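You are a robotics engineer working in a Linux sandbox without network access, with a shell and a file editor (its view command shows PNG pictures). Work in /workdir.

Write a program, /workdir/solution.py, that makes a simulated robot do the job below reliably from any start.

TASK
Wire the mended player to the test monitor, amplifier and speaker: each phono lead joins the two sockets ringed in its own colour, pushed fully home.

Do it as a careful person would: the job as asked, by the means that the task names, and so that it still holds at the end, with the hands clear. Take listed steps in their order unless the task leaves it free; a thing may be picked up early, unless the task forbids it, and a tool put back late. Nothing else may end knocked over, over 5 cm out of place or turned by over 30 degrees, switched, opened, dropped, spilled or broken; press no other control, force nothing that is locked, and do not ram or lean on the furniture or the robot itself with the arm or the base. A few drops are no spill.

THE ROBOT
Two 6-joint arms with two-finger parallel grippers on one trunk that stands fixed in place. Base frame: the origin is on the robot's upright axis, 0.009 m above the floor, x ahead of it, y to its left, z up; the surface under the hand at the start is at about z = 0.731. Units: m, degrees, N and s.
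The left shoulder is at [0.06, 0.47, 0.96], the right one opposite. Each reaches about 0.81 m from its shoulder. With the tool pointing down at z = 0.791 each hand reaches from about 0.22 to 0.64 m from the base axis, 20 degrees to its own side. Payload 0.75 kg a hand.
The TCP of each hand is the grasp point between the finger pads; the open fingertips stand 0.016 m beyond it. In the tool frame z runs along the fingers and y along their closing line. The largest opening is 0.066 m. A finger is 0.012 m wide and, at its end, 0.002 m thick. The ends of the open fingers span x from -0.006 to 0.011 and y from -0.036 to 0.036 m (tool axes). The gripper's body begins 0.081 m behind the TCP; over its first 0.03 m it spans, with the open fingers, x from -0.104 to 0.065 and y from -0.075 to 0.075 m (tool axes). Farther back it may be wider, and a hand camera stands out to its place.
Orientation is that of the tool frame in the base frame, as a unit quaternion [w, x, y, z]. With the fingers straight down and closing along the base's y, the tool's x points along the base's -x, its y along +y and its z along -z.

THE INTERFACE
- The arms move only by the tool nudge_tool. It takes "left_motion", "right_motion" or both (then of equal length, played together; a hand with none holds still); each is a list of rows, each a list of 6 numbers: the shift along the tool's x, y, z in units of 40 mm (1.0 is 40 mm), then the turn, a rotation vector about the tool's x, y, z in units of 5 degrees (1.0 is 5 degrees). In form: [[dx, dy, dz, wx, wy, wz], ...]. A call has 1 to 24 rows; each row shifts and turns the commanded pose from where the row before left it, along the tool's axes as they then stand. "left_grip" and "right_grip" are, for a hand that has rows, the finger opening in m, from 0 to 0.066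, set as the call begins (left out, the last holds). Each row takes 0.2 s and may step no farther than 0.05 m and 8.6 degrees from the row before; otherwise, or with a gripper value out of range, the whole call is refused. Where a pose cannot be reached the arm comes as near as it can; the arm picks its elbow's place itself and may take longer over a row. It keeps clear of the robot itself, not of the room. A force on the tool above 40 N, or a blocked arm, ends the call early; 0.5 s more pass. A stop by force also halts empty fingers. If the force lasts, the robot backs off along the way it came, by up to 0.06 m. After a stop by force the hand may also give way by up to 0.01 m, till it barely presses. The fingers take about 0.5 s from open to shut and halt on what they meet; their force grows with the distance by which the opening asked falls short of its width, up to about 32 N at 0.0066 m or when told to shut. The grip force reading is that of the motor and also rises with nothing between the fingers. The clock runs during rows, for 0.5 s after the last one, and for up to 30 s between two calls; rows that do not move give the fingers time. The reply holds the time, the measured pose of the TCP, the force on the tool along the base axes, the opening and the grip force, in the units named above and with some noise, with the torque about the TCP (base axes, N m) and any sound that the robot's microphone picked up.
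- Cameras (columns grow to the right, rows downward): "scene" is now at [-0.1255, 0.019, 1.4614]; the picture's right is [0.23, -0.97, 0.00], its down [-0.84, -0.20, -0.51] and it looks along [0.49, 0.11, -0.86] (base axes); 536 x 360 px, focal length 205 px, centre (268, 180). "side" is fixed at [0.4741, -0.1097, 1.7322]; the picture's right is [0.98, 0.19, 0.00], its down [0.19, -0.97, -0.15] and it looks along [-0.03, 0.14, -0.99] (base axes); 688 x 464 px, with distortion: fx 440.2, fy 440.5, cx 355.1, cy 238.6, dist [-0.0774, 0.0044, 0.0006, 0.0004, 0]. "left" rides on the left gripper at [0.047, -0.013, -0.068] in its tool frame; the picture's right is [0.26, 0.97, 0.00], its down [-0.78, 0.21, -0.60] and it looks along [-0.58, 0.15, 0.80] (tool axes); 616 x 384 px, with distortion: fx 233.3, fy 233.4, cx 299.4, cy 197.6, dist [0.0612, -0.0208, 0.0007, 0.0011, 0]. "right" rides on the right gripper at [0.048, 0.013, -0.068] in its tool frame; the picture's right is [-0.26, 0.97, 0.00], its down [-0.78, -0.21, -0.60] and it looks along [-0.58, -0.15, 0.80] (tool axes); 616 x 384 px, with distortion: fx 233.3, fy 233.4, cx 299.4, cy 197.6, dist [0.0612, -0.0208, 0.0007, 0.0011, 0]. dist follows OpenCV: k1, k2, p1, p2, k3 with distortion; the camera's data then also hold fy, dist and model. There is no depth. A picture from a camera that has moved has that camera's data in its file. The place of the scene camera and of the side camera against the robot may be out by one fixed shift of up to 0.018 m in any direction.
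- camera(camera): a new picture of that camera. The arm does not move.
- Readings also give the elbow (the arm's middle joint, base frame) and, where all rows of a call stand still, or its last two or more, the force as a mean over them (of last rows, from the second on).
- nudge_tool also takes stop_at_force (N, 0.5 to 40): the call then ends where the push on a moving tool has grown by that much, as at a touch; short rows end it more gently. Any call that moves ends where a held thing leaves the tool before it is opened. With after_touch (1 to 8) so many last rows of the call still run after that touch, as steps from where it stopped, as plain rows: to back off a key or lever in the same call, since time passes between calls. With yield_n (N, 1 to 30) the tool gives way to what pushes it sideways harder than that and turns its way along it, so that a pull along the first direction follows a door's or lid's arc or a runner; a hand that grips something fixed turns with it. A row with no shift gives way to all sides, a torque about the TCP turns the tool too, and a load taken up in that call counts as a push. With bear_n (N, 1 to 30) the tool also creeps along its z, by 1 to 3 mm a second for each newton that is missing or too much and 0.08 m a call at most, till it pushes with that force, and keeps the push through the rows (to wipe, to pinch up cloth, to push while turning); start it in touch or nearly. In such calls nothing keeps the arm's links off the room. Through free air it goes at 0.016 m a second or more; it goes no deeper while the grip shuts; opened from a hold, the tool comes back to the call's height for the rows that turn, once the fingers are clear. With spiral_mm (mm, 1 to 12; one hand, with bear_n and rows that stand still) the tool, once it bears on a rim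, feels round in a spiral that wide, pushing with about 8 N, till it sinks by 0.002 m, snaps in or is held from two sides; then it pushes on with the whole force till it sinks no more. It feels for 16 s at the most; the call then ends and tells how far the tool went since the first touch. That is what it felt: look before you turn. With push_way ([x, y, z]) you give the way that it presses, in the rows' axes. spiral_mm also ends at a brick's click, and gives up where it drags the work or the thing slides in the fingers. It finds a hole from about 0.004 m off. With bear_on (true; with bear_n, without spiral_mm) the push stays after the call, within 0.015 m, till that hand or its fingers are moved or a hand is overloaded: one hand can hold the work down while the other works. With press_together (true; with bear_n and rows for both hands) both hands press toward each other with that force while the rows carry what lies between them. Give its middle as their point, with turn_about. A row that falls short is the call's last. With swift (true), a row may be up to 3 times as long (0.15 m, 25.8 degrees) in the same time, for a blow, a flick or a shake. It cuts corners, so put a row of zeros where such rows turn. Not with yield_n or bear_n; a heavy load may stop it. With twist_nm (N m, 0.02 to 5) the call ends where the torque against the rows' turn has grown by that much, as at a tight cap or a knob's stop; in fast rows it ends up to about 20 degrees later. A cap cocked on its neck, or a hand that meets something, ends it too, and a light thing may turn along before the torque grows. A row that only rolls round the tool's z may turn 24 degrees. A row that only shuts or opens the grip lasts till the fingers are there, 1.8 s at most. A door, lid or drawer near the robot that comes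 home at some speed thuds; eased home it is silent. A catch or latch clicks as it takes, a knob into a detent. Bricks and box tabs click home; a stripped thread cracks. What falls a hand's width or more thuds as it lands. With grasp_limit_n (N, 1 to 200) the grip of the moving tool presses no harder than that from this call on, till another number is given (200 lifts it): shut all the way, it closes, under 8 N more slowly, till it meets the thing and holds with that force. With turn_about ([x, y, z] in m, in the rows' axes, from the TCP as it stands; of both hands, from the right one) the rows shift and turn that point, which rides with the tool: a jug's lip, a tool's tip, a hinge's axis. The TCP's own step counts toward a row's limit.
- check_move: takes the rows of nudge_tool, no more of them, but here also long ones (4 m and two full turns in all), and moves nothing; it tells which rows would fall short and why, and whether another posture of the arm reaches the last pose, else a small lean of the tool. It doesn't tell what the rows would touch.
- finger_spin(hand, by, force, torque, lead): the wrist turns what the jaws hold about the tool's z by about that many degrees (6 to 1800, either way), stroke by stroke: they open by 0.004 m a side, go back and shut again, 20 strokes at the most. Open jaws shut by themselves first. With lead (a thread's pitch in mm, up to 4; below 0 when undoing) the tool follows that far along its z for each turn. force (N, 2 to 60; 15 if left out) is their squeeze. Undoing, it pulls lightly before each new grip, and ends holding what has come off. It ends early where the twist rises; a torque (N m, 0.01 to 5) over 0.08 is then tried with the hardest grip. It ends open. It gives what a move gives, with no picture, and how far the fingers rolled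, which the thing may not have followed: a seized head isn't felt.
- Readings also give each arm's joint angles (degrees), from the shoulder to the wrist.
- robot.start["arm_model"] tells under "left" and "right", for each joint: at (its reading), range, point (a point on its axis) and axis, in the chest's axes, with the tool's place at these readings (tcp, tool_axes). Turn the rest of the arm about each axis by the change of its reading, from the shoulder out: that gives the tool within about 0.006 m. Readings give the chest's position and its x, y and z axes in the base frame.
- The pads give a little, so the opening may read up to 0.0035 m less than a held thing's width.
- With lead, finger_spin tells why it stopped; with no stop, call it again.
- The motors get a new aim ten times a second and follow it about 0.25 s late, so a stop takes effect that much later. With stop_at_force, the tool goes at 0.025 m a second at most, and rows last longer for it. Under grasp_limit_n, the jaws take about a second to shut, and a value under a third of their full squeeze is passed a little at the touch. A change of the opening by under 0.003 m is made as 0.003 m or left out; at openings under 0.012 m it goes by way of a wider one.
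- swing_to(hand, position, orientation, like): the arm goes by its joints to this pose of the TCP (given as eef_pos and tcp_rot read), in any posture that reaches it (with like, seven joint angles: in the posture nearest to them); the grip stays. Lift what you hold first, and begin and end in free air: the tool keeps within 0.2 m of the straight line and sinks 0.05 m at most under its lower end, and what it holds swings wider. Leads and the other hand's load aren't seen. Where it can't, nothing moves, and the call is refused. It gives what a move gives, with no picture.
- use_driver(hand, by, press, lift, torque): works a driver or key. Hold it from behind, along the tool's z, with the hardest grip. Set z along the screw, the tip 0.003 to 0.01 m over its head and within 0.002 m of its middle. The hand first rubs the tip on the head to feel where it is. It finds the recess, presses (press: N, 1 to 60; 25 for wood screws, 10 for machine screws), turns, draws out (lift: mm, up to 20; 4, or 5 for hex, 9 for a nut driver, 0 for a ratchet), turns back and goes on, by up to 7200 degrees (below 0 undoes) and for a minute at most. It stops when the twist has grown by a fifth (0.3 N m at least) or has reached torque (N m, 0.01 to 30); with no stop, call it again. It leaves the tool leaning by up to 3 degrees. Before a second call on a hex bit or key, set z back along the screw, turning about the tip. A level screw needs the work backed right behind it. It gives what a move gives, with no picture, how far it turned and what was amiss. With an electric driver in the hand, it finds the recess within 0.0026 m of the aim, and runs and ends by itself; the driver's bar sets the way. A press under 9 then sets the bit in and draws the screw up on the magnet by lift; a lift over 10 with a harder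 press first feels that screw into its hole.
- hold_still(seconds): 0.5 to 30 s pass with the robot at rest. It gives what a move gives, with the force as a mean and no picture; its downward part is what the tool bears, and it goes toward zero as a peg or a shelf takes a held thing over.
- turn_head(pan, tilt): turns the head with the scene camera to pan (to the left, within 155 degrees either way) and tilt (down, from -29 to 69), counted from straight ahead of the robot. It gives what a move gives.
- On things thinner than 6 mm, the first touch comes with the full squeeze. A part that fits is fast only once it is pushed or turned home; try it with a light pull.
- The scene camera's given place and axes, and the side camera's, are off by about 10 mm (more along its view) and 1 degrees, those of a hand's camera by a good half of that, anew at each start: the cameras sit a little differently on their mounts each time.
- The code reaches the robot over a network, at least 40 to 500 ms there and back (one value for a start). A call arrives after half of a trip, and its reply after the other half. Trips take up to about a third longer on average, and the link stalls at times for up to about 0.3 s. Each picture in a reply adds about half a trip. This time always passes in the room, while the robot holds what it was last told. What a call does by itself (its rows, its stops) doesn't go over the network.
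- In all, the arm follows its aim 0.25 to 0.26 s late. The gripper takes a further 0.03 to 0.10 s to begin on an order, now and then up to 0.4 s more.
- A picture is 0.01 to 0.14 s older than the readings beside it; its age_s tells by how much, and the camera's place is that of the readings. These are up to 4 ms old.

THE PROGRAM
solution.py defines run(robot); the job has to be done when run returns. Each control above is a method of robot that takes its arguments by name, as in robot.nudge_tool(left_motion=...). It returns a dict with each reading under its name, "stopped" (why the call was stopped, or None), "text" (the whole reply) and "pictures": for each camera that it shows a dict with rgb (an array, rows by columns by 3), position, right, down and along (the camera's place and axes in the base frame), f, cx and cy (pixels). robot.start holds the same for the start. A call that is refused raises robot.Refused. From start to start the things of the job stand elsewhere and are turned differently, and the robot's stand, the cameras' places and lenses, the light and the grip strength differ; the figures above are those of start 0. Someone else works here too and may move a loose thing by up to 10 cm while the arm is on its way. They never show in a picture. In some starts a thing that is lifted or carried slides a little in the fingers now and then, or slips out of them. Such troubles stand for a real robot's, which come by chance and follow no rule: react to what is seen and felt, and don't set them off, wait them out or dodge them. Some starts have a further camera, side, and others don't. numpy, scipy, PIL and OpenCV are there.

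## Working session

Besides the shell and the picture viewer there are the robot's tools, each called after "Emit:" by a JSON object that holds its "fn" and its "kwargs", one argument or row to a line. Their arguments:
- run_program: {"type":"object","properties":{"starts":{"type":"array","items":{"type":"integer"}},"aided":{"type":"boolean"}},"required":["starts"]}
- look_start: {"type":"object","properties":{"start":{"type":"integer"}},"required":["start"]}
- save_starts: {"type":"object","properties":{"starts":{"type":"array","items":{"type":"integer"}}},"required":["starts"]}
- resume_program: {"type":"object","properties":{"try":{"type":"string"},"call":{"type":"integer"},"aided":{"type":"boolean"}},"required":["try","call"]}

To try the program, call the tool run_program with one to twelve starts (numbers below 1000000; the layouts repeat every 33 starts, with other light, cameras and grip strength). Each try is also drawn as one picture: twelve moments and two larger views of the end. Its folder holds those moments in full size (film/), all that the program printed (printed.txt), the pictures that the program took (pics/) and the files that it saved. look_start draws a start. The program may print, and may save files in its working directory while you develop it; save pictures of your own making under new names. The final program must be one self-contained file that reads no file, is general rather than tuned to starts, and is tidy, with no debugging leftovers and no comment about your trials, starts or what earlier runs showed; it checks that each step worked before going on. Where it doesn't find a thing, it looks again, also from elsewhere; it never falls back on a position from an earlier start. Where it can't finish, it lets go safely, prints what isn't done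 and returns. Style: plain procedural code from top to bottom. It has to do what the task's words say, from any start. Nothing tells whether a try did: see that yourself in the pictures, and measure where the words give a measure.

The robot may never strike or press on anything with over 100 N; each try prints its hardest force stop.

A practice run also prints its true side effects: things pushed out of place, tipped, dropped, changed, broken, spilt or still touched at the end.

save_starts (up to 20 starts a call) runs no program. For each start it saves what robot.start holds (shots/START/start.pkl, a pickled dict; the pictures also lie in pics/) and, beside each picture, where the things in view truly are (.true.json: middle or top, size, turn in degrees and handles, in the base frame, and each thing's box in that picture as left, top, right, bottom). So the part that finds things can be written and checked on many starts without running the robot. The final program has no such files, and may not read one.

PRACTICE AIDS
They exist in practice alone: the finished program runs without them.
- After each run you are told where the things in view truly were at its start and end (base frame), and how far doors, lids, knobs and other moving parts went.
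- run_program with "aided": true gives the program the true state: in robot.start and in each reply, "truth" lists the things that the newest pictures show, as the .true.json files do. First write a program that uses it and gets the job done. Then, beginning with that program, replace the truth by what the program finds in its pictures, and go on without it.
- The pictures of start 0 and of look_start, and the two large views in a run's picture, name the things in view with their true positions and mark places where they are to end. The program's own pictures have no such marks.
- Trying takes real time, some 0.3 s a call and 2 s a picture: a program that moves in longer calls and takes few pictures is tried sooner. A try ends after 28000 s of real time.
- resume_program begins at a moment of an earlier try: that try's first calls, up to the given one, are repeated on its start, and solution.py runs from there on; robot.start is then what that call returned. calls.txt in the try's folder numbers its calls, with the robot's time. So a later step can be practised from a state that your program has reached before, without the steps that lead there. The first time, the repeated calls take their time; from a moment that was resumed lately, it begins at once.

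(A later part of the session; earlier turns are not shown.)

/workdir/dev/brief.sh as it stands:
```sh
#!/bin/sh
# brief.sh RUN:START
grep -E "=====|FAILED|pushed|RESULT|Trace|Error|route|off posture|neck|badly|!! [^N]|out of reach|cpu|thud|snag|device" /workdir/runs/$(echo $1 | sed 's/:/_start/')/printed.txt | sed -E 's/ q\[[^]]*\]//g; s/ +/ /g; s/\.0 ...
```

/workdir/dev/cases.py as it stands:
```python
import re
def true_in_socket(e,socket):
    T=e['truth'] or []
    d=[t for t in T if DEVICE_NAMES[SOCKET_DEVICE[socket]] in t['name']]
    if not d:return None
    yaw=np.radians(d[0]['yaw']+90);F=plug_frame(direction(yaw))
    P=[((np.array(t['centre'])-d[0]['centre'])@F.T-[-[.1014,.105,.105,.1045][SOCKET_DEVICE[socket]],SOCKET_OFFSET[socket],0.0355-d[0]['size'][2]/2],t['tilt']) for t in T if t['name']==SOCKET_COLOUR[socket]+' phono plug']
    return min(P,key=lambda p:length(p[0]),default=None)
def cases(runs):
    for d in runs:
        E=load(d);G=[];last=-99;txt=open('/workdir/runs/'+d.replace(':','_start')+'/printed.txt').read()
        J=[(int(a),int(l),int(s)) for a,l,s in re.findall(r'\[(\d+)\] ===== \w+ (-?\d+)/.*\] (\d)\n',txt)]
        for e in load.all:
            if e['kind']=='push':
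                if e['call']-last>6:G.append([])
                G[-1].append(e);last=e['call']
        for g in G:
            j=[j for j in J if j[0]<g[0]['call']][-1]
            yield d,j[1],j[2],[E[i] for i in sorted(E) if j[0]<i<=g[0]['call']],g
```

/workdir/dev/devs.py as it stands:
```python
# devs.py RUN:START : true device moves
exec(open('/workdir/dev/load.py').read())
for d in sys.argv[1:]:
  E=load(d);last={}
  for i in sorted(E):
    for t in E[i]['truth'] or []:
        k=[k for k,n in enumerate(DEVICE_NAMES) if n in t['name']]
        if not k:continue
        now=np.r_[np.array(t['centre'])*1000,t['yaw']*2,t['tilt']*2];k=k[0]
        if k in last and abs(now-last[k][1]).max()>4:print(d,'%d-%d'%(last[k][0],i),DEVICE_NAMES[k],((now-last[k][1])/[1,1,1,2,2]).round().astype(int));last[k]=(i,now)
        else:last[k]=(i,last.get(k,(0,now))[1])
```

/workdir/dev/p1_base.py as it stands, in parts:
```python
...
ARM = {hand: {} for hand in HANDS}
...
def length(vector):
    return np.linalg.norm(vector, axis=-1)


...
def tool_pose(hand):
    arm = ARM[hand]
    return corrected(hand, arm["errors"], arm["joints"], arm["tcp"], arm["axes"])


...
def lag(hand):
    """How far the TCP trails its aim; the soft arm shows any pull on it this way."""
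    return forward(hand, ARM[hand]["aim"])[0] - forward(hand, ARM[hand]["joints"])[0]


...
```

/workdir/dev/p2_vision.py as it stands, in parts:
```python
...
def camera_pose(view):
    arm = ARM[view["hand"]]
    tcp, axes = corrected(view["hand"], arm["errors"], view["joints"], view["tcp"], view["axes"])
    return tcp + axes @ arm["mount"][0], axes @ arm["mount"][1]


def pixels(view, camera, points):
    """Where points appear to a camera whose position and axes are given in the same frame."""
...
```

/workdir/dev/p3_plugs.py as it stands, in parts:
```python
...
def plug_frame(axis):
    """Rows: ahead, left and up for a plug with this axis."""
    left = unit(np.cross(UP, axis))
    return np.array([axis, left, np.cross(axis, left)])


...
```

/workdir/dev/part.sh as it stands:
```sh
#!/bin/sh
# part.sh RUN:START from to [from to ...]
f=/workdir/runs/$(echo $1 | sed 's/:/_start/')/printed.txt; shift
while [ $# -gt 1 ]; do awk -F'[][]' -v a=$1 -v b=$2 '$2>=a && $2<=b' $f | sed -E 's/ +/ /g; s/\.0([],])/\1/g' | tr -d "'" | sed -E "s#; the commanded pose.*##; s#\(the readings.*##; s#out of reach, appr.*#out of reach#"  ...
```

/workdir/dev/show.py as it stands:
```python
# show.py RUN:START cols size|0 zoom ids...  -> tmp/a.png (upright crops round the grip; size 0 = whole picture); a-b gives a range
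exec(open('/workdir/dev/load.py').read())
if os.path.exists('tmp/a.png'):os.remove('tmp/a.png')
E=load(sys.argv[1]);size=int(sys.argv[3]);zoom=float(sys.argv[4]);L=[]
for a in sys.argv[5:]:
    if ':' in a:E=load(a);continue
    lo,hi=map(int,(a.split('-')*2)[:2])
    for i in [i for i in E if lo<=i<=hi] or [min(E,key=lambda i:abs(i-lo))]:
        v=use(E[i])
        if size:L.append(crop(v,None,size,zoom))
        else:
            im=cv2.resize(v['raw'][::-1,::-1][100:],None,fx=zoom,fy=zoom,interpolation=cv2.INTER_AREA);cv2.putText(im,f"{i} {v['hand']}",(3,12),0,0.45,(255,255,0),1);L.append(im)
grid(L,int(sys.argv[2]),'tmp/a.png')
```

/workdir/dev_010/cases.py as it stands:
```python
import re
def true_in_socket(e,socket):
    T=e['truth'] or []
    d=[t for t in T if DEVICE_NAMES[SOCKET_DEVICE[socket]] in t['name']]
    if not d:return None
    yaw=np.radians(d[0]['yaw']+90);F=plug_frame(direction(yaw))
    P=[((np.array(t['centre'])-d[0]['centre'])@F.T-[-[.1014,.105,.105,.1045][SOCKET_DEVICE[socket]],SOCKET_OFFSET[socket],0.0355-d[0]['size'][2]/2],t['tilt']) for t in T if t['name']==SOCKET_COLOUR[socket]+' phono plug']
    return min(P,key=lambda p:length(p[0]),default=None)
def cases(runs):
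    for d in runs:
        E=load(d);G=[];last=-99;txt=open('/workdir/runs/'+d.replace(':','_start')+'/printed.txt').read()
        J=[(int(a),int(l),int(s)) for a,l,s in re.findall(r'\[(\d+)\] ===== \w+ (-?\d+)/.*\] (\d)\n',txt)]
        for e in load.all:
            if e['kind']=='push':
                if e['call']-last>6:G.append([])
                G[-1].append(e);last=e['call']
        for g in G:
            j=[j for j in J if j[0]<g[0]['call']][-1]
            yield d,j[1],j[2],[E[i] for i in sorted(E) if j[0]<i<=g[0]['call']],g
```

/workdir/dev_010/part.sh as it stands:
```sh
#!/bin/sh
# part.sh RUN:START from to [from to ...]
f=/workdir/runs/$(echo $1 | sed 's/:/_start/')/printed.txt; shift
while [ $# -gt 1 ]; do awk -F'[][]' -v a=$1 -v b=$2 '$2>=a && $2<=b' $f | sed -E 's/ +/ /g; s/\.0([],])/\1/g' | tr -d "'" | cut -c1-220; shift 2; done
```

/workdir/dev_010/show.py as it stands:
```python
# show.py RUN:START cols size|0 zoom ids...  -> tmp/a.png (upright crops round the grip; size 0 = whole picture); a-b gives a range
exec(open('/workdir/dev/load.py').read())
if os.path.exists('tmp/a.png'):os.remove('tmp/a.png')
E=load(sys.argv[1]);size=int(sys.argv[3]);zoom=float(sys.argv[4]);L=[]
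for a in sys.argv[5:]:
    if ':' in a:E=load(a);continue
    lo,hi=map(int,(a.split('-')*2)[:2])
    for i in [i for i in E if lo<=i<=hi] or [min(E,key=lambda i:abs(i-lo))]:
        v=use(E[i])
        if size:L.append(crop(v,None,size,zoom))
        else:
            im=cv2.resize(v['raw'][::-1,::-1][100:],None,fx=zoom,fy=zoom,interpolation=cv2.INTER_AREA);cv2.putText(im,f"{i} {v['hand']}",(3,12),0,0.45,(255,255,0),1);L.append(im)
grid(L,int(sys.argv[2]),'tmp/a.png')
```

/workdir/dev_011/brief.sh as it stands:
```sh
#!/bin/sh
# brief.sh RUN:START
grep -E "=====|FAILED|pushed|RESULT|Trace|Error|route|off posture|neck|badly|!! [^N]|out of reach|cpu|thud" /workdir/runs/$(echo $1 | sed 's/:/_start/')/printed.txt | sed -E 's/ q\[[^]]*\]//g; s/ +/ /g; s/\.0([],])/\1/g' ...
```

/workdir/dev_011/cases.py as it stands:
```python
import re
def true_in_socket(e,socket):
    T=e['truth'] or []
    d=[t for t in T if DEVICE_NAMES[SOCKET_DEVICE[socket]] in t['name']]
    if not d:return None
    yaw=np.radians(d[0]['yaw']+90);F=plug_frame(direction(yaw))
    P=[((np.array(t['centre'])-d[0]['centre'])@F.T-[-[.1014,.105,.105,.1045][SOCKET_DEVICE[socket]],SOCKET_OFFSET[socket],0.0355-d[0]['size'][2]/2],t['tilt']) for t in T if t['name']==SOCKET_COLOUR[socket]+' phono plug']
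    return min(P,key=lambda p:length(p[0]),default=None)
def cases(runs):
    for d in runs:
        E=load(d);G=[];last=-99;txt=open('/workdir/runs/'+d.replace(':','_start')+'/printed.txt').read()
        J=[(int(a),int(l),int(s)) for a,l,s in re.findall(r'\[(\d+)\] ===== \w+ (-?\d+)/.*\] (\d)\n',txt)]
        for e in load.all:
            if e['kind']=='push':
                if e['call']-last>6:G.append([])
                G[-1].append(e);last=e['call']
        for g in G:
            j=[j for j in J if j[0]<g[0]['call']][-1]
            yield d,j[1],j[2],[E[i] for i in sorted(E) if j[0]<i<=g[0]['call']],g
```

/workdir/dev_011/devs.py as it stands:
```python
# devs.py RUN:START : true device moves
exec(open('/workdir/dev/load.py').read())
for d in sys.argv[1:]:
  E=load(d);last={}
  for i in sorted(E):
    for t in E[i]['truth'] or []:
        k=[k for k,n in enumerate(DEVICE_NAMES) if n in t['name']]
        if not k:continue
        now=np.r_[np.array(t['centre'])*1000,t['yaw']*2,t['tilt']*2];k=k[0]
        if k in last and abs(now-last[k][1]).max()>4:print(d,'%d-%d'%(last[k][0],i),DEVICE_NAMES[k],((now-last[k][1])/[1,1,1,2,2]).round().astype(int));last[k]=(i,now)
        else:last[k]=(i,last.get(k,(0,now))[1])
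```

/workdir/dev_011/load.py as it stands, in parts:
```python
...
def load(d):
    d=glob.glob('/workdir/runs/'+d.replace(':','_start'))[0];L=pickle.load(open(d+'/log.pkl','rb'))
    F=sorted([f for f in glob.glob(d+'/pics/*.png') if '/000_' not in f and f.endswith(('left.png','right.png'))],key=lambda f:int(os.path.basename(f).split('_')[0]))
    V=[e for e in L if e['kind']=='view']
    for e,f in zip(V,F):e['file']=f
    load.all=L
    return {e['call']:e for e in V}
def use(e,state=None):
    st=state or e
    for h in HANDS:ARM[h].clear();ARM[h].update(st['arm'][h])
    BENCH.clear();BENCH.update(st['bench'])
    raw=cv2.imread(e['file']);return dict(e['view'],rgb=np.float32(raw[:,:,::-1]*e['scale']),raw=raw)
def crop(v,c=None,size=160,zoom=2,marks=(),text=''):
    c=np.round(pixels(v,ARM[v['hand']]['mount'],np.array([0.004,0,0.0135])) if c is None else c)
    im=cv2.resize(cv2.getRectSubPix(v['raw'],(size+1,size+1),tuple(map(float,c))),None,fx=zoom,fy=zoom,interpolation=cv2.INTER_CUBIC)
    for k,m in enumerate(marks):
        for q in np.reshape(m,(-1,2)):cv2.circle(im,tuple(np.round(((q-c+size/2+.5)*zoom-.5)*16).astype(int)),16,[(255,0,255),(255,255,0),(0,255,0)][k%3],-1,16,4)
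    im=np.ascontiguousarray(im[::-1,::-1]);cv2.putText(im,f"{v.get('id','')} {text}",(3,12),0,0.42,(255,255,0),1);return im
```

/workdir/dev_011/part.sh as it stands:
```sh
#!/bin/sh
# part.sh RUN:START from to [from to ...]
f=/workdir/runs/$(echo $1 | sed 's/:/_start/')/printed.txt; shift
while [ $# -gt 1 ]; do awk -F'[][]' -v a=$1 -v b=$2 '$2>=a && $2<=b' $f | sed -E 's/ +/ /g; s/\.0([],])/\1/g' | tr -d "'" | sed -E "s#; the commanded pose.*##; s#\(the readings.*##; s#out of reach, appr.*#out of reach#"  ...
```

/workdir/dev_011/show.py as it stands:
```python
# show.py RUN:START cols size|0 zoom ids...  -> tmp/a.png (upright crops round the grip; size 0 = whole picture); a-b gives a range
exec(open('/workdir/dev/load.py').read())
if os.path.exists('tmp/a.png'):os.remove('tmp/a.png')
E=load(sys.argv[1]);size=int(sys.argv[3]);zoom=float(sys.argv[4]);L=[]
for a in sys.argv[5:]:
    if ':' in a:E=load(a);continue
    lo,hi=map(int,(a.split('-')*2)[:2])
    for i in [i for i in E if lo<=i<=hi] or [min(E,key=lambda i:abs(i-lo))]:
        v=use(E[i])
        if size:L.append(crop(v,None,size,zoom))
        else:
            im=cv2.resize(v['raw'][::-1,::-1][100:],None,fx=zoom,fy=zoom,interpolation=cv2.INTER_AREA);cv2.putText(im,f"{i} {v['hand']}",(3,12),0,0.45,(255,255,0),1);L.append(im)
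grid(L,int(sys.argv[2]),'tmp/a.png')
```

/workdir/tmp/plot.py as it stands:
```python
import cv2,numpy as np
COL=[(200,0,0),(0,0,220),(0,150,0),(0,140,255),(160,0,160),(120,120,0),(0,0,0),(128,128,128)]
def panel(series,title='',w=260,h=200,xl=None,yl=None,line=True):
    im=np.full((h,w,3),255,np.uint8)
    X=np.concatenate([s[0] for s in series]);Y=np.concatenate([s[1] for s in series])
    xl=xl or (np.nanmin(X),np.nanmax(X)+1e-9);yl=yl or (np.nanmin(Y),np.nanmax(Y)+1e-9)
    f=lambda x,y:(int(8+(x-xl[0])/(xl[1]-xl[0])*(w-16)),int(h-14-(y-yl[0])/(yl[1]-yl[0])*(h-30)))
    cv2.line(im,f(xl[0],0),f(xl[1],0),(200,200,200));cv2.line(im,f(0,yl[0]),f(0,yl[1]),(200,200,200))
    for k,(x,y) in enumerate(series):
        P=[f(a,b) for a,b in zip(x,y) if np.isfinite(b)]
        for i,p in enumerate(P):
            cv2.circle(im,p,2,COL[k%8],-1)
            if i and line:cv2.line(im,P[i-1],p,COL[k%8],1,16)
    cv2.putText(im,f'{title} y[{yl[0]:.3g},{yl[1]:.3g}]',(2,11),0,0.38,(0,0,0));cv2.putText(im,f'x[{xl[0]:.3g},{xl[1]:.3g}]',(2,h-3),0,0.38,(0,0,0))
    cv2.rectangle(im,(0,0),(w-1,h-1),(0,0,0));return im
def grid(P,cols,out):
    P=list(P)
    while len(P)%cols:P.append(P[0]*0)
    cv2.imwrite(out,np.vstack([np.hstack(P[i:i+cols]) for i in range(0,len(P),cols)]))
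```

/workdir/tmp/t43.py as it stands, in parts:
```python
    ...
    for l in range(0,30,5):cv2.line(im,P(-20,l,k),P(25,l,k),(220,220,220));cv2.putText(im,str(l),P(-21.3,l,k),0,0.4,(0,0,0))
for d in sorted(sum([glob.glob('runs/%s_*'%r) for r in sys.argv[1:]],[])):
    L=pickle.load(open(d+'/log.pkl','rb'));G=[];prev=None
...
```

View /workdir/tmp/a.png

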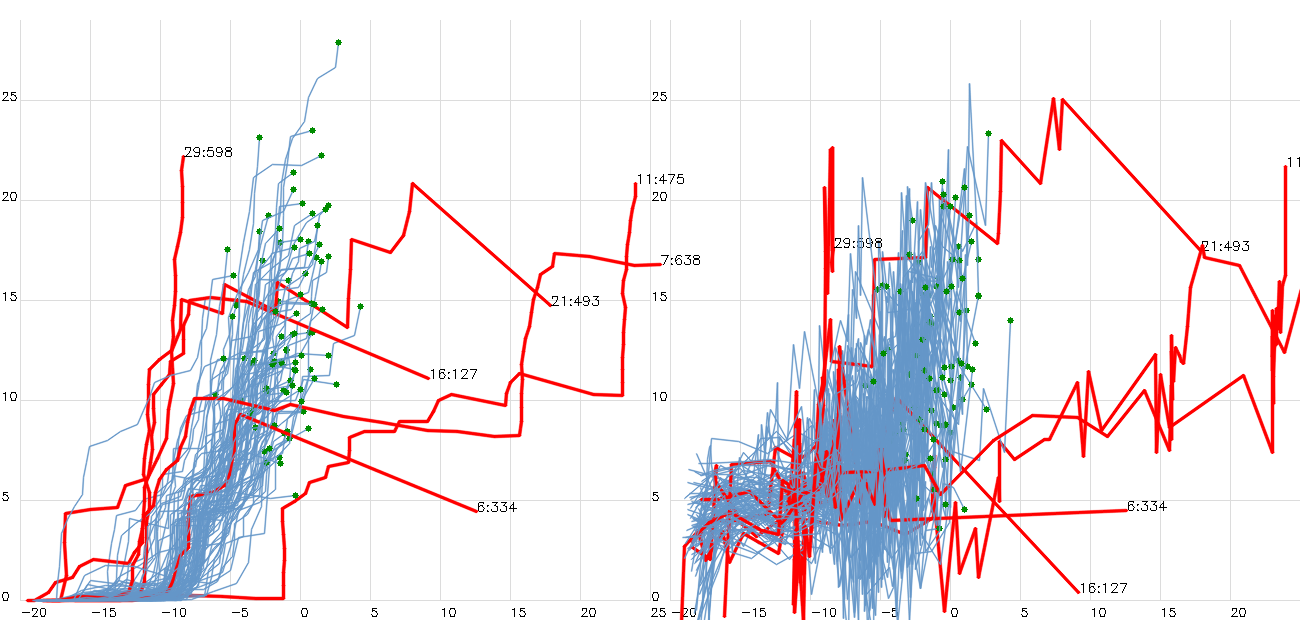

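```bash
cd /workdir && cat > tmp/t44.py <<'E'
exec(open('/workdir/dev/load.py').read());exec(open('/workdir/dev/cases.py').read());np.set_printoptions(precision=1)
R=[];L=[]
for d,lean,s,V,g in cases(['013:%d'%i for i in (4,6,7,8,10,11,13,14,16,21,29,31)]):
    if g[0]['arm'][g[0]['hand']]['opening']<0.008:continue
    e=V[-1];h=g[0]['hand'];t=true_in_socket(e,s)
    if t is None:continue
    F=plug_frame(g[0]['way'])
    v=use(e);p0=tool_pose(h)[0]
    k=min([i for i,x in enumerate(g) if x['depth']>-0.0005] or [len(g)-1])
    use(e,g[k]);p1=tool_pose(h)[0]
    tr=t[0]+F@(p1-p0);tr[2]+=0.03*np.sin(np.radians(t[1]-90))
    ok=any(x['snapped'] for x in g);rim=any(x['est']>7 and x['depth']<0.0025 for x in g)
    R.append(np.r_[tr*1000,F@g[k]['aside']*1000,t[1]-90,ok,h=='left'])
    if not ok or rim:
        print(d,g[0]['call'],h,s,ok,rim,'true tip',tr*1000,'read',(F@g[k]['aside']*1000)[1:],t[1])
        L+=[crop(use(V[-2]),None,130,1.6,text=d),crop(use(V[-1]),None,130,1.6)]
R=np.array(R);S=R[R[:,7]>0]
for l in (0,1):print(S[S[:,8]==l].mean(0),S[S[:,8]==l].std(0))
print(np.percentile(S[:,1:3],[2,10,50,90,98],axis=0).T)
grid(L,6,'tmp/a.png')
E
rm -f tmp/a.png; python3 tmp/t44.py
```

```text
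013:6 312 left 1 False False true tip [-10.2   1.4   1.2] read [-0.1  0.1] 91
013:7 592 left 1 False True true tip [-9.  -1.3 -1.5] read [-1.  -0.8] 88
013:8 239 right 4 True True true tip [-3.  -1.1  1.6] read [0.5 1.5] 90
013:11 421 left 1 False False true tip [-19.   -2.3   3.3] read [0.5 0.1] 88
013:11 541 right 3 True True true tip [-7.4 -1.6 -0.1] read [-0.1  0.6] 90
013:14 213 right 5 True True true tip [-5.8 -0.3 -0.1] read [-0.   0.4] 89
013:16 96 left 2 False True true tip [-10.6  -1.3   2.4] read [-1.7  2.3] 91
013:21 465 right 6 False True true tip [-5.3  0.7 -0. ] read [0.8 0.7] 91
013:21 605 left 0 True True true tip [-9.4  0.2  1.1] read [-0.1  0.2] 91
013:29 565 left 2 False True true tip [-10.    1.2  -3.8] read [0.2 0.8] 86
[-10.6  -0.3   0.5   0.   -0.1   0.1  -0.1   1.    0. ] [2.  1.4 1.  0.  0.7 0.6 0.7 0.  0. ]
[-11.3  -0.2   0.8  -0.    0.1   0.1   0.5   1.    1. ] [1.1 0.9 0.9 0.  0.6 0.6 0.7 0.  0. ]
[[-2.9 -1.6 -0.2  1.3  2.2]
 [-1.3 -0.7  0.7  1.7  2.9]]
```

View /workdir/tmp/a.png

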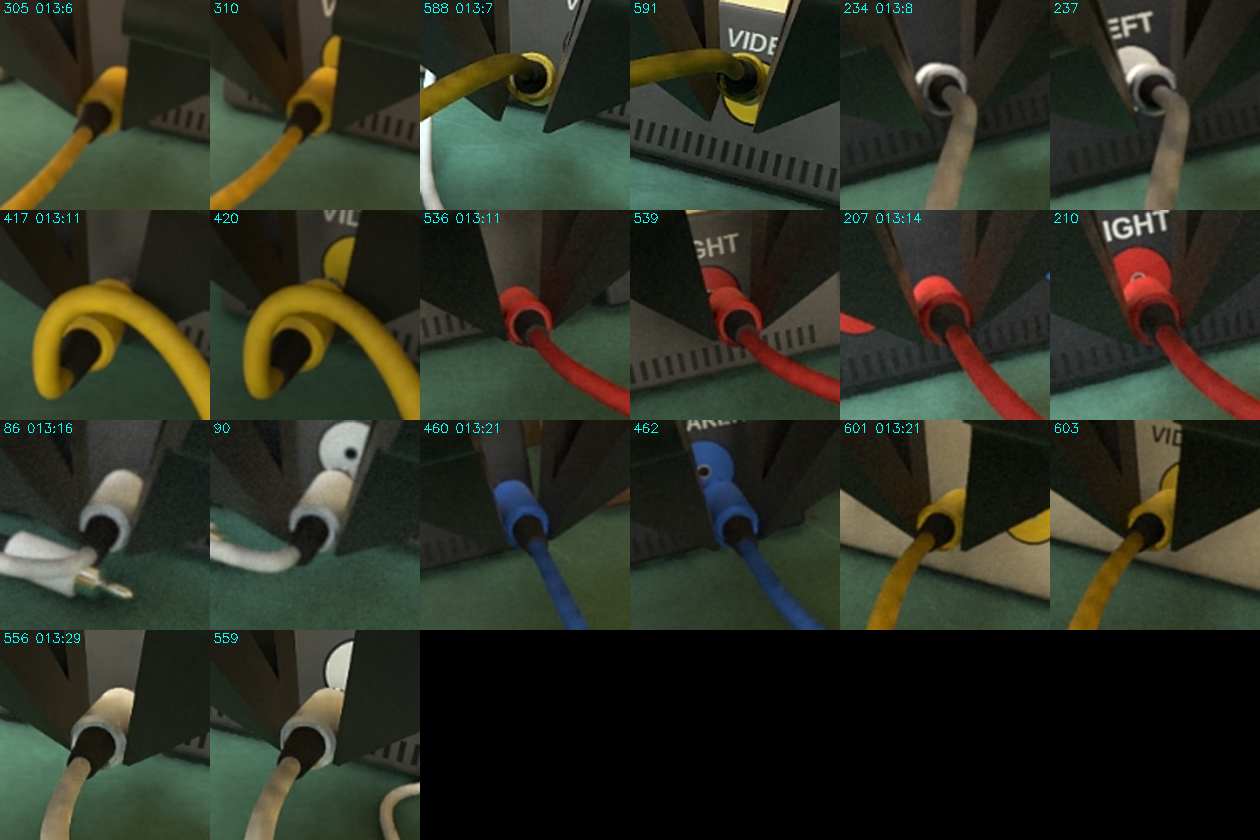

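```bash
cd /workdir && cat > tmp/t45.py <<'E'
exec(open('/workdir/dev/load.py').read());np.set_printoptions(precision=1)
# t45.py RUN:START lo hi x y z [size zoom]: crops round a place
E=load(sys.argv[1]);lo,hi=int(sys.argv[2]),int(sys.argv[3]);p=np.array(list(map(float,sys.argv[4:7])));L=[]
size,zoom=(int(sys.argv[7]),float(sys.argv[8])) if len(sys.argv)>7 else (110,2)
for i in E:
    if lo<=i<=hi:
        v=use(E[i]);c=pixels(v,camera_pose(v),p)
        if 0<c[0]<616 and 0<c[1]<384:L.append(crop(v,c,size,zoom))
grid(L[:12],6,'tmp/a.png')
E
rm -f tmp/a.png; python3 tmp/t45.py 013:11 860 899 0.291 0.109 0.742
```

```text
(no output)
```

View /workdir/tmp/a.png

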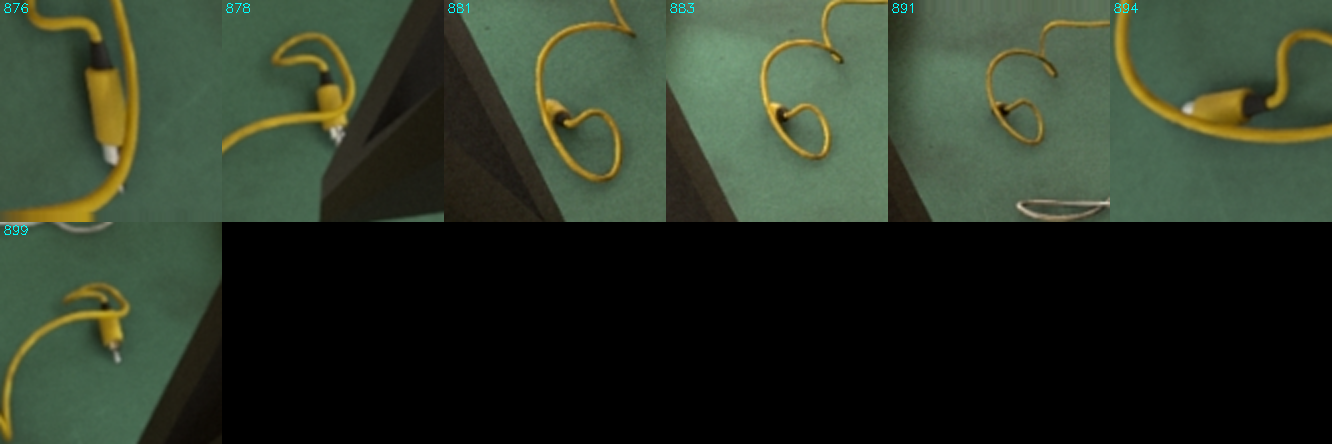

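```bash
cd /workdir && sh dev/brief.sh 013:14 120 | grep -v "pushed.*home" | tail -22; sh dev/part.sh 013:14 745 800 | grep -v "socket\|check" | head; for s in 7 13 29 4 6 31 8 10; do echo "-- $s"; sh dev/brief.sh 013:$s 120 | grep -E "FAILED|snag|badly|DRAW|!! [^N]|thud"; done; python3 dev/devs.py 013:14 013:7 013:13 013:29 013:4 013:6 013:31 013:8 013:10
```

```text
[46] ===== left 35/15/0 c0.2 (white, [411, -11], -104) -> left 35/None/0 c0.7 2
[119] ===== right 43/-15/0 c0.2 (blue, [376, -236], 86) -> right 43/None/0 c0.8 7
[183] ===== right 43/-30/0 c0.7 (red, [407, -137], 93) -> right 43/None/0 c0.9 5
[246] ===== right 15/180/-10 c1.1 (white, [453, -22], -107) -> right 15/180/0 c0.0 (white, [378, -91], -30)
[260] !! stopped in row 3 (right hand): the held thing left the tool; the commanded pose is now the measured one [stoppe
[267] ===== right 15/160/0 c0.6 (white, [427, -12], -110) -> right 15/180/0 c0.0 (white, [378, -91], -30)
[280] snag [ 4.9 -12.9 -0.6] [13.2 20.9 -7.6]
[292] ===== left 15/0/10 c1.4 (white, [432, -14], -116) -> DRAW
[337] device 0.17 -13.0 -9.025 0.772
[337] device 0.22 4.0 -2.005 0.472
[358] ===== left 35/0/0 c0.0 (yellow, [322, 36], -125) -> left 35/None/12 c0.9 1
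[447] ===== left 43/0/0 c0.0 (yellow, [286, 61], -125) -> left 43/None/0 c0.7 0
[528] ===== right 35/0/0 c0.0 (red, [362, -161], 87) -> right 35/None/0 c0.9 3
[625] ===== right 43/0/0 c0.0 (blue, [331, -232], 82) -> right 43/None/0 c0.7 6
[752] ===== left 15/180/0 c0.0 (white, [412, 47], 118) -> left 15/180/0 c0.0 (white, [369, 30], 90)
[755] FAILED pick
[849] RESULT {2: home, 7: home, 5: home, 1: home, 0: home, 3: home, 6: home}
[849] cpu 106.064
[752] scan 1 of 1 w(412,47,118)
[752] ===== left 15/180/0 c0.0 q[-49 47 79 -5 39 17] (white, [412, 47], 118) -> left 15/180/0 c0.0 q[-52 46 80 -14 42 48] (white, [369, 30], 90)
[755] look 0 [ 3.2 -2.2 0.1] 6.301 [6.7 3. 0.3] 0.156 0.156 0.388
[755] FAILED pick
[781] scan 0 of 1 
-- 7
[46] ===== left 0/0/0 c0.4 (white, [435, 72], -129) -> DRAW
[125] FAILED push
[155] snag [31.9 7.9 18.7] [-2.8 4.2 1.4]
[160] snag [31.6 6. 17.7] [-0.6 0. -4.2]
[263] snag [32.2 5.7 17. ] [ 4.4 -5.6 -3.6]
[285] ===== left -20/20/0 c0.3 (white, [390, 146], 138) -> DRAW
[321] snag [31.3 4.2 19. ] [0. 0.7 0.7]
[327] snag [30.8 4.4 18.3] [-0.1 -1.5 2. ]
[330] !! None [heard: thud]
[375] snag [29.7 7. 16.7] [-3.1 4.8 0.9]
[377] FAILED push
[381] snag [27.2 6.6 17.6] [-2. 5.4 2.3]
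[511] ===== left 43/0/0 c0.0 (yellow, [312, 178], -137) -> DRAW
-- 13
[92] ===== right 43/-20/0 c0.3 (red, [440, -160], 117) -> DRAW
[578] FAILED push
[832] FAILED pick
-- 29
[90] snag [-31.4 35.9 11.7] [13.7 -2.5 -6.3]
[123] ===== right 15/0/0 c0.0 (red, [419, -94], 105) -> DRAW
[599] !! stopped in row 6 (left hand): the arm was blocked; the commanded pose is now the measured one [stopped in row 6
-- 4
[46] ===== left 0/0/0 c0.0 (white, [422, 131], -123) -> DRAW
-- 6
[702] !! stopped in row 3 (left hand): the arm was blocked (hand on something outside); the commanded pose is now the me
-- 31
[53] ===== right 43/-40/0 c1.3 (red, [472, -26], 117) -> DRAW
-- 8
[46] ===== left 43/20/0 c0.3 (white, [451, 44], -111) -> DRAW
-- 10
013:14 305-335 monitor [-10  10   0  -8   0]
013:7 57-96 player [-11  -6   0   5   0]
013:7 57-96 monitor [-7 -1  0  0  0]
013:7 591-642 player [13  2  0 -5  0]
013:13 103-144 amplifier [-11   6   0  -6   0]
013:13 643-670 amplifier [ 4 -3  0  3  0]
013:29 134-174 amplifier [-10   8   0  -6   0]
013:29 134-174 speaker [ 4  8  0 -5  0]
013:4 56-92 monitor [-13 -13   0   3   0]
013:6 126-137 player [-11  -7   0   5   0]
013:6 310-336 player [11  7  0 -5  0]
```

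```bash
cd /workdir && sh dev/part.sh 013:7 46 170 245 335 505 515| grep -v " look\| shut" | cut -c1-175 | awk '/ draw /{printf "%s ", $0; next}{print}' | sed -E 's/\[[0-9]+\] draw ([0-9.]+) \[ ?[-0-9.]+ [-0-9.]+ ([-0-9.]+) ?\] \[[^]]*\]/\1:\2/g'; python3 dev/show.py 013:7 3 0 0.7 124 156 161 264 322 376
```

```text
[46] scan 8 of 8 r(400,-135,80) r(357,-128,81) b(323,-239,84 c1.0) w(435,72,-129 u0.14) b(368,-245,84 c1.0) y(359,143,-131) y(326,173,-131) w(469,42,-130 c1.0 u0.08)
[46] ===== left 0/0/0 c0.4 q[-47 55 62 0 63 82] (white, [435, 72], -129) -> DRAW
[57] held [ 0.3 -0.1 0.3] [ 0. -0.1 0.4] 0.739 -0.042 7
0.18:11.3 0.2:17. 0.22:17.1 0.24:17.3 0.26:15.9 0.28:16.7 0.3:16.7 0.32:20.1 0.34:20.9 0.36:25.7 0.38:32.2 0.4:35. 0.42:4.5 0.44:11.7 0.46:11.2 0.48:11.2 0.5:-0.7 0.52:-0.6 0.54:-0.3 [91] !! None ["left hand out of reach
[97] off posture [-41.3 9.7 115.3 -0.4 55. 49. ] [-37.8 11.3 109.4 0. 59.4 52.2]
[98] device 0.17 -5.0 -2.005 0.725
[98] device 0.26 -10.0 7.019 0.432
[99] off posture [-26.5 -37.7 134.7 6.5 69. -27.8] [-21.4 -31.6 128.1 5.8 69.6 -22.8]
[103] scan 8 of 8 r(357,-128,82) r(400,-135,80) y(359,145,-131) b(367,-245,84 c1.0) y(326,173,-131) b(323,-239,83 c1.0) w(372,44,17) w(441,164,145 c1.0 u0.09)
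[103] ===== right 35/15/0 c0.2 q[ 65 49 81 -45 27 71] (white, [372, 44], 17) -> right 35/None/0 c0.8 q[ 55 52 67 -40 45 77] 2
[114] held [-1.4 -0. -1. ] [ -7.5 0.2 -15.1] 0.667 0.186 7
[117] ring [ 0.4 -2.4 0.1] 1 2
[119] ring [ 0.8 -13.8 -0.1] 2 3
[122] ring [0. 0. 0.] 0 2
[125] ring [0. 0. 0.] 0 2
[125] FAILED push
[136] device 0.26 -2.0 -2.005 0.86
[141] scan 8 of 8 y(359,145,-131) r(400,-134,81) r(357,-128,81) b(367,-245,84 c1.0) w(435,153,160 u0.07) y(326,173,-131) b(323,-239,84 c1.0) w(363,15,26)
[141] ===== left 15/160/0 c0.3 q[-40 38 98 0 29 0] (white, [435, 153], 160) -> left 15/180/0 c0.0 q[-63 48 77 -10 42 34] (white, [291, -32], 90)
[153] held [1.4 0.1 0.6] [-0.2 -0.1 -0.8] 0.833 0.117 1
[155] snag [31.9 7.9 18.7] [-2.8 4.2 1.4]
[160] snag [31.6 6. 17.7] [-0.6 0. -4.2]
[168] off posture [-42.2 9. 116.4 0.1 54.5 48. ] [-38.4 10.5 110.5 0. 59. 51.6]
[170] off posture [-25.9 -37.3 134.6 6.2 68.9 -26.8] [-21.4 -31.6 128.1 5.8 69.6 -22.8]
[249] scan 7 of 7 r(357,-128,82) w(383,143,152) r(400,-135,80) b(367,-245,83 c1.0) b(323,-239,84 c1.0) y(326,173,-131) y(359,144,-130 c1.0)
[249] ===== left 0/180/0 c0.0 q[-45 41 91 0 49 -17] (white, [383, 143], 152) -> left 0/180/0 c0.0 q[-59 38 96 0 46 31] (white, [289, 93], 90)
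[261] held [-1.2 -0.3 0.2] [ -2.5 -1. -16.6] 0.913 -0.182 1
[263] snag [32.2 5.7 17. ] [ 4.4 -5.6 -3.6]
[279] off posture [-41.9 8.8 116.3 -0.3 54.8 48.6] [-38.3 10.6 110.4 0. 59.1 51.7]
[280] device 0.22 6.0 0.0 0.354
[281] off posture [-26.5 -37.6 134.8 6.4 68.8 -27.9] [-21.4 -31.6 128.1 5.8 69.6 -22.8]
[285] device 0.22 -5.0 -1.003 0.663
[285] scan 7 of 7 r(400,-134,80) b(367,-245,84 c1.0) r(357,-128,81) w(390,146,138 u0.20) b(323,-239,84 c1.0) y(326,173,-131) y(359,147,-130)
[285] ===== left -20/20/0 c0.3 q[-49 33 110 26 21 130] (white, [390, 146], 138) -> DRAW
[288] off posture [-52.7 27.4 113. 26. 24.3 126.8] [-48.7 26.9 109.7 20. 26.8 136.6]
[296] held [ 0. -0.4 -2.3] [ 2.1 0.7 -5. ] 0.652 0.246 7
0.18:20.9 0.2:20.1 0.22:21.6 0.24:21.6 0.26:20.7 0.28:21.9 0.3:19.5 0.32:18.8 0.34:18.2 0.36:17.9 0.38:18.5 0.4:18.9 0.42:18. 0.44:17.9 0.46:16.3 0.48:17.5 0.5:17.7 0.52:21. 0.54:27. 0.56:31.5 [321] snag [31.3 4.2 19. ] [0. 0.7 0.7]
[327] snag [30.8 4.4 18.3] [-0.1 -1.5 2. ]
[330] !! None [heard: thud]
[335] off posture [-42. 8.8 116.4 -0.1 54.5 48.2] [-38.3 10.6 110.4 0. 59.1 51.7]
[511] scan 5 of 6 r(357,-128,81) r(400,-134,80) b(323,-240,83 c1.0) b(367,-245,84 c1.0) y(312,178,-137 u0.23)
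[511] ===== left 43/0/0 c0.0 q[-28 41 105 -47 61 143] (yellow, [312, 178], -137) -> DRAW
```

View /workdir/tmp/a.png

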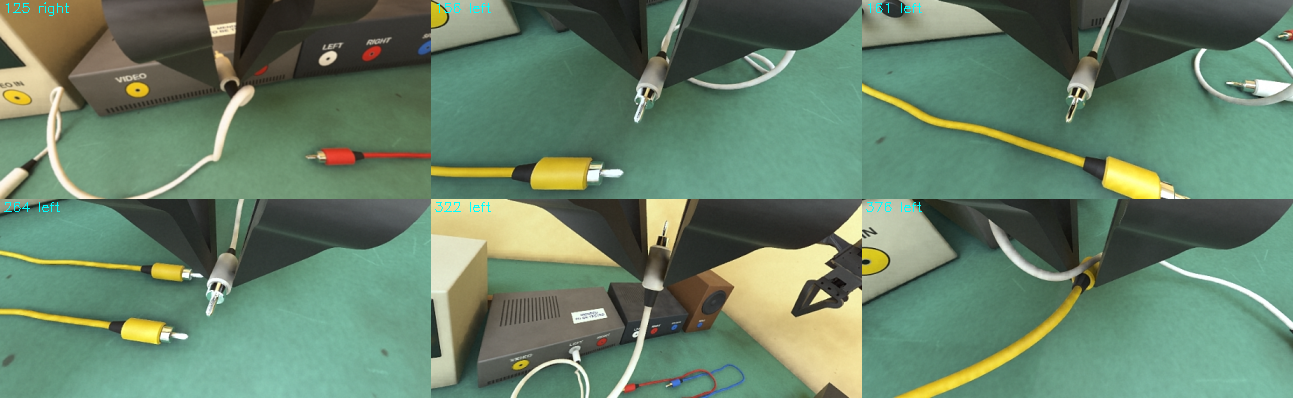

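```bash
cd /workdir && cat > tmp/t46.py <<'E'
exec(open('/workdir/dev/load.py').read());np.set_printoptions(precision=0);import re
for d in sorted(sum([glob.glob('runs/%s_*'%r) for r in sys.argv[1:]],[])):
    L=[e for e in pickle.load(open(d+'/log.pkl','rb')) if e['kind']=='view']
    if d.endswith('013_start16'):continue
    for l in open(d+'/printed.txt'):
        if 'out of reach' in l or 'stopped in' in l:
            c=int(l[1:l.index(']')]);h='left' if 'left hand' in l else 'right'
            out=[]
            for V in ([e for e in L if e['call']<c and e['view']['hand']==h][-1:],[e for e in L if e['call']>c and e['view']['hand']==h][:3]):
                for e in V:
                    ARM[h].update(e['arm'][h]);out.append('%.0f'%(length(lag(h))*1000))
                out.append('|')
            print(d[5:],c,' '.join(out),re.sub(r'.*arm can: |the arm can.t take that pose from this posture','',l.strip())[:110])
E
python3 tmp/t46.py 013 | head -60; grep -h "out of reach" runs/013_start7/printed.txt | head -1
```

```text
013_start11 476 2 | 4 2 2 | [476]   !! stopped in row 3 (left hand): the arm was blocked; the commanded pose is now the measured one ['sto
013_start11 630 12 | 4 5 9 | row 3 (row 3: ; short by 0.011 m and 4.0 degrees)"]
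013_start14 260 10 | 2 3 4 | [260]   !! stopped in row 3 (right hand): the held thing left the tool; the commanded pose is now the measured
013_start21 928 3 | 28 28 8 | row 1 (row 1: ; short by 0.0 m and 4.0 degrees)"]
013_start21 935 28 | 8 9 9 | row 9 (row 9: ; short by 0.003 m and 3.0 degrees)"]
013_start21 984 5 | 5 7 6 | [984]   !! stopped in row 18 (right hand): the arm was blocked (upper arm on something outside); the commanded
013_start21 985 5 | 5 7 6 | [985]   !! stopped in row 4 (right hand): the arm was blocked (upper arm on something outside); the commanded 
013_start21 986 5 | 5 7 6 | [986]   !! stopped in row 3 (right hand): the arm was blocked (upper arm on something outside); the commanded 
013_start21 1008 6 | 2 4 7 | [1008]   !! stopped in row 5 (right hand): the force on the tool passed its limit at 41 N (the readings are fr
013_start21 1083 1 | 7 5 5 | [1083]   !! stopped in row 5 (right hand): the force on the tool passed its limit at 40 N (the readings are fr
013_start21 1123 6 | 2 4 6 | [1123]   !! stopped in row 3 (right hand): the held thing left the tool; the commanded pose is now the measure
013_start29 599 4 | 5 4 2 | [599]   !! stopped in row 6 (left hand): the arm was blocked; the commanded pose is now the measured one ['sto
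013_start4 659 4 | 3 5 5 | row 4 (row 4: ; short by 0.011 m and 4.0 degrees)"]
013_start6 702 6 | 2 1 2 | [702]   !! stopped in row 3 (left hand): the arm was blocked (hand on something outside); the commanded pose i
013_start7 91 11 | 35 35 34 | row 1 (row 1: ; short by 0.0 m and 3.0 degrees)"]
013_start7 384 33 | 6 5 10 | row 1 (row 1: the arm would meet the robot's body; short by 0.025 m and 3.0 degrees)"]
013_start7 731 3 | 3 3 3 | row 14 (row 14: ; short by 0.011 m and 3.0 degrees)"]
[91]   !! None ["left hand out of reach, approached as far as the arm can: row 1 (row 1: the arm can't take that pose from this posture; short by 0.0 m and 3.0 degrees)"]
```

```bash
cd /workdir && for s in 4 6 7 8 10 11 13 14 16 21 29 31; do echo -n "$s: "; grep -m2 " scan " runs/013_start$s/printed.txt | grep -oE "scan|[a-z]\([^)]*u0[^)]*\)" | tr '\n' ' '; echo; done; D='/ draw /{printf "%s ", $0; next}{print}'; S='s/\[[0-9]+\] draw ([0-9.]+) \[ ?[-0-9.]+ [-0-9.]+ ([-0-9.]+) ?\] \[[^]]*\]/\1:\2/g'; sh dev/part.sh 013:16 131 420 | grep -E "====|draw|snag|pushed|FAIL|scan" | cut -c1-150 | sed -E 's/ q\[[^]]*\]//g'| awk "$D" | sed -E "$S"; python3 dev/devs.py 013:16 | head -5; for s in 4 8 11 13 14 21 29 31; do echo -n "$s: "; sh dev/part.sh 013:$s 0 500 | grep " draw " | awk "$D" | sed -E "$S" | sed -E 's/\.[0-9]* / /g; s/0\.([0-9]+):/\1:/g'; echo; done
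```

```text
4: scan w(422,131,-123 c0.1 u0.15) r(412,-13,102 u0.26) w(458,108,-123 u0.08) r(455,-4,102 u0.18) scan r(412,-12,102 u0.26) r(455,-4,101 u0.18) 
6: scan w(416,-129,-122 u0.18) w(379,-105,-122 u0.25) scan w(416,-129,-122 u0.18) w(379,-105,-122 u0.25) 
7: scan w(435,72,-129 u0.14) w(469,42,-130 c1.0 u0.08) scan w(441,164,145 c1.0 u0.09) 
8: scan w(451,44,-111 u0.27) w(492,27,-112 c0.8 u0.11) scan 
10: scan scan 
11: scan y(434,-41,-108 u0.20) y(476,-55,-107 c0.3 u0.10) scan 
13: scan r(480,-139,114 u0.17) scan r(440,-160,117 u0.25) r(480,-140,114 u0.17) 
14: scan r(407,-136,102 u0.20) w(453,-22,-104 c0.7 u0.19) w(411,-11,-104 u0.26) scan r(407,-135,102 u0.20) w(453,-21,-105 c0.5 u0.19) 
16: scan w(447,142,-96 u0.26) w(491,137,-97 c0.3 u0.16) scan 
21: scan r(333,-125,114 u0.22) r(373,-107,114 u0.14) scan r(312,-296,178 u0.09) 
29: scan r(419,-94,105 u0.25) r(461,-83,105 u0.19) scan r(419,-94,106 u0.25) r(461,-83,105 u0.19) 
31: scan r(512,-8,116 u0.12) r(472,-26,117 u0.22) scan 
[131] FAILED push
[164] scan 7 of 8 b(323,-34,118) r(414,-47,106) r(457,-35,106) y(331,70,-89) y(287,70,-89) b(284,-53,118) w(462,65,-47)
[164] ===== left 27/0/0 c0.0 (white, [462, 65], -47) -> left 27/None/0 c0.9 2
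[213] pushed 24 1.716 9.419 [-8.7 -2.6 -3.8] home
[228] scan 7 of 7 r(415,-47,106) y(331,70,-89) b(323,-33,118) y(287,70,-89) w(481,139,-104 c1.0 u0.20) b(283,-55,119 c0.1) r(457,-36,106)
[228] ===== right 43/-30/0 c0.7 (red, [457, -36], 106) -> right 43/None/12 c1.6 3
[284] pushed 26 -1.865 10.822 [-14. -2.1 0.2] home
[299] scan 6 of 6 y(331,70,-89) r(409,-44,80) b(323,-33,118) y(287,70,-89) b(283,-55,119) w(481,140,-103 c1.0 u0.19)
[299] ===== right 35/0/0 c0.0 (red, [409, -44], 80) -> right 35/None/0 c0.6 5
[353] pushed 22 1.42 14.624 [-19.7 -3. -3.4] home
[368] scan 5 of 5 b(323,-33,118) y(331,70,-89) y(287,70,-88) b(283,-55,119) w(480,137,86 c0.1)
[368] ===== left -20/20/-10 c1.2 (white, [480, 137], 86) -> left -20/0/0 c0.0 (white, [376, 53], 9
[382] snag [-33.4 -41.9 7.4] [ 1.1 17.5 -1.4]
[394] scan 5 of 5 y(331,70,-89) y(287,70,-89) w(481,140,-84 u0.19) b(283,-55,120) b(322,-34,117)
[394] ===== left 15/20/10 c1.2 (white, [481, 140], -84) -> DRAW
013:16 403-409 player [-129   38    0  -72    0]
013:16 403-409 monitor [-20  27   0 -16   0]
013:16 698-708 player [18  0  0 -3  0]
013:16 1104-1108 player [55  2  0 -7  0]
4: 18:8 2:12 22:14 24:11 26:15 28:17 3:16 32:18 34:23 36:27 38:31 4:11 42:24 44:-0 46:0 48:0 
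8: 18:3 2:2 22:1 24:2 26:3 28:0 3:1 32:0 34:0 
11: 18:7 2:9 22:8 24:9 26:12 28:14 3:15 32:14 34:16 36:16 38:15 4:18 42:0 44:1 46:1 
13: 18:1 2:2 22:5 24:7 26:7 28:9 3:8 32:11 34:10 36:15 38:14 4:15 42:15 44:19 46:16 48:19 5:-1 52:-0 54:-0 
14: 18:3 2:5 22:10 24:21 26:24 28:21 3:21 32:1 34:0 36:0 
21: 18:0 2:0 22:5 24:7 26:10 28:11 3:12 32:11 34:13 36:15 38:14 4:15 42:12 44:13 46:15 48:2 5:9 52:17 54:2 56:3 
29: 18:2 2:3 22:3 24:8 26:11 28:12 3:10 32:14 34:16 36:16 38:17 4:17 42:18 44:18 46:16 48:17 5:1 52:0 54:1 
31: 18:8 2:10 22:8 24:16 26:17 28:19 3:14 32:14 34:16 36:19 38:11 4:0 42:1 44:1 
```

```bash
cd /workdir && sh dev/part.sh 013:16 395 412 | cut -c1-200;  python3 dev/show.py 013:16 3 0 0.7 383 397 401 403 409 411
```

```text
[396] look 1 [ 0.1 -0.2 0.1] 6.351 [0. 0. 0.] 0.906 0.906 0.473
[398] look 1 [ 0.1 -0.2 -0.3] 6.023 [-0.2 -0. 0.1] 0.933 0.921 0.581
[400] look 0 [-0.5 0.5 1.1] 7.131 [ 0.2 0. -0.3] 0.0 0.798 0.398
[401] shut 11.2 [-6.4 5. 4.7] [ 2.4 0.8 -1.7]
[403] held [ 0.1 -0.2 -0.7] [ -1.9 -2.6 -13.9] 0.636 0.696 7
[405] !! stopped in row 6 (left hand): the held thing left the tool
```

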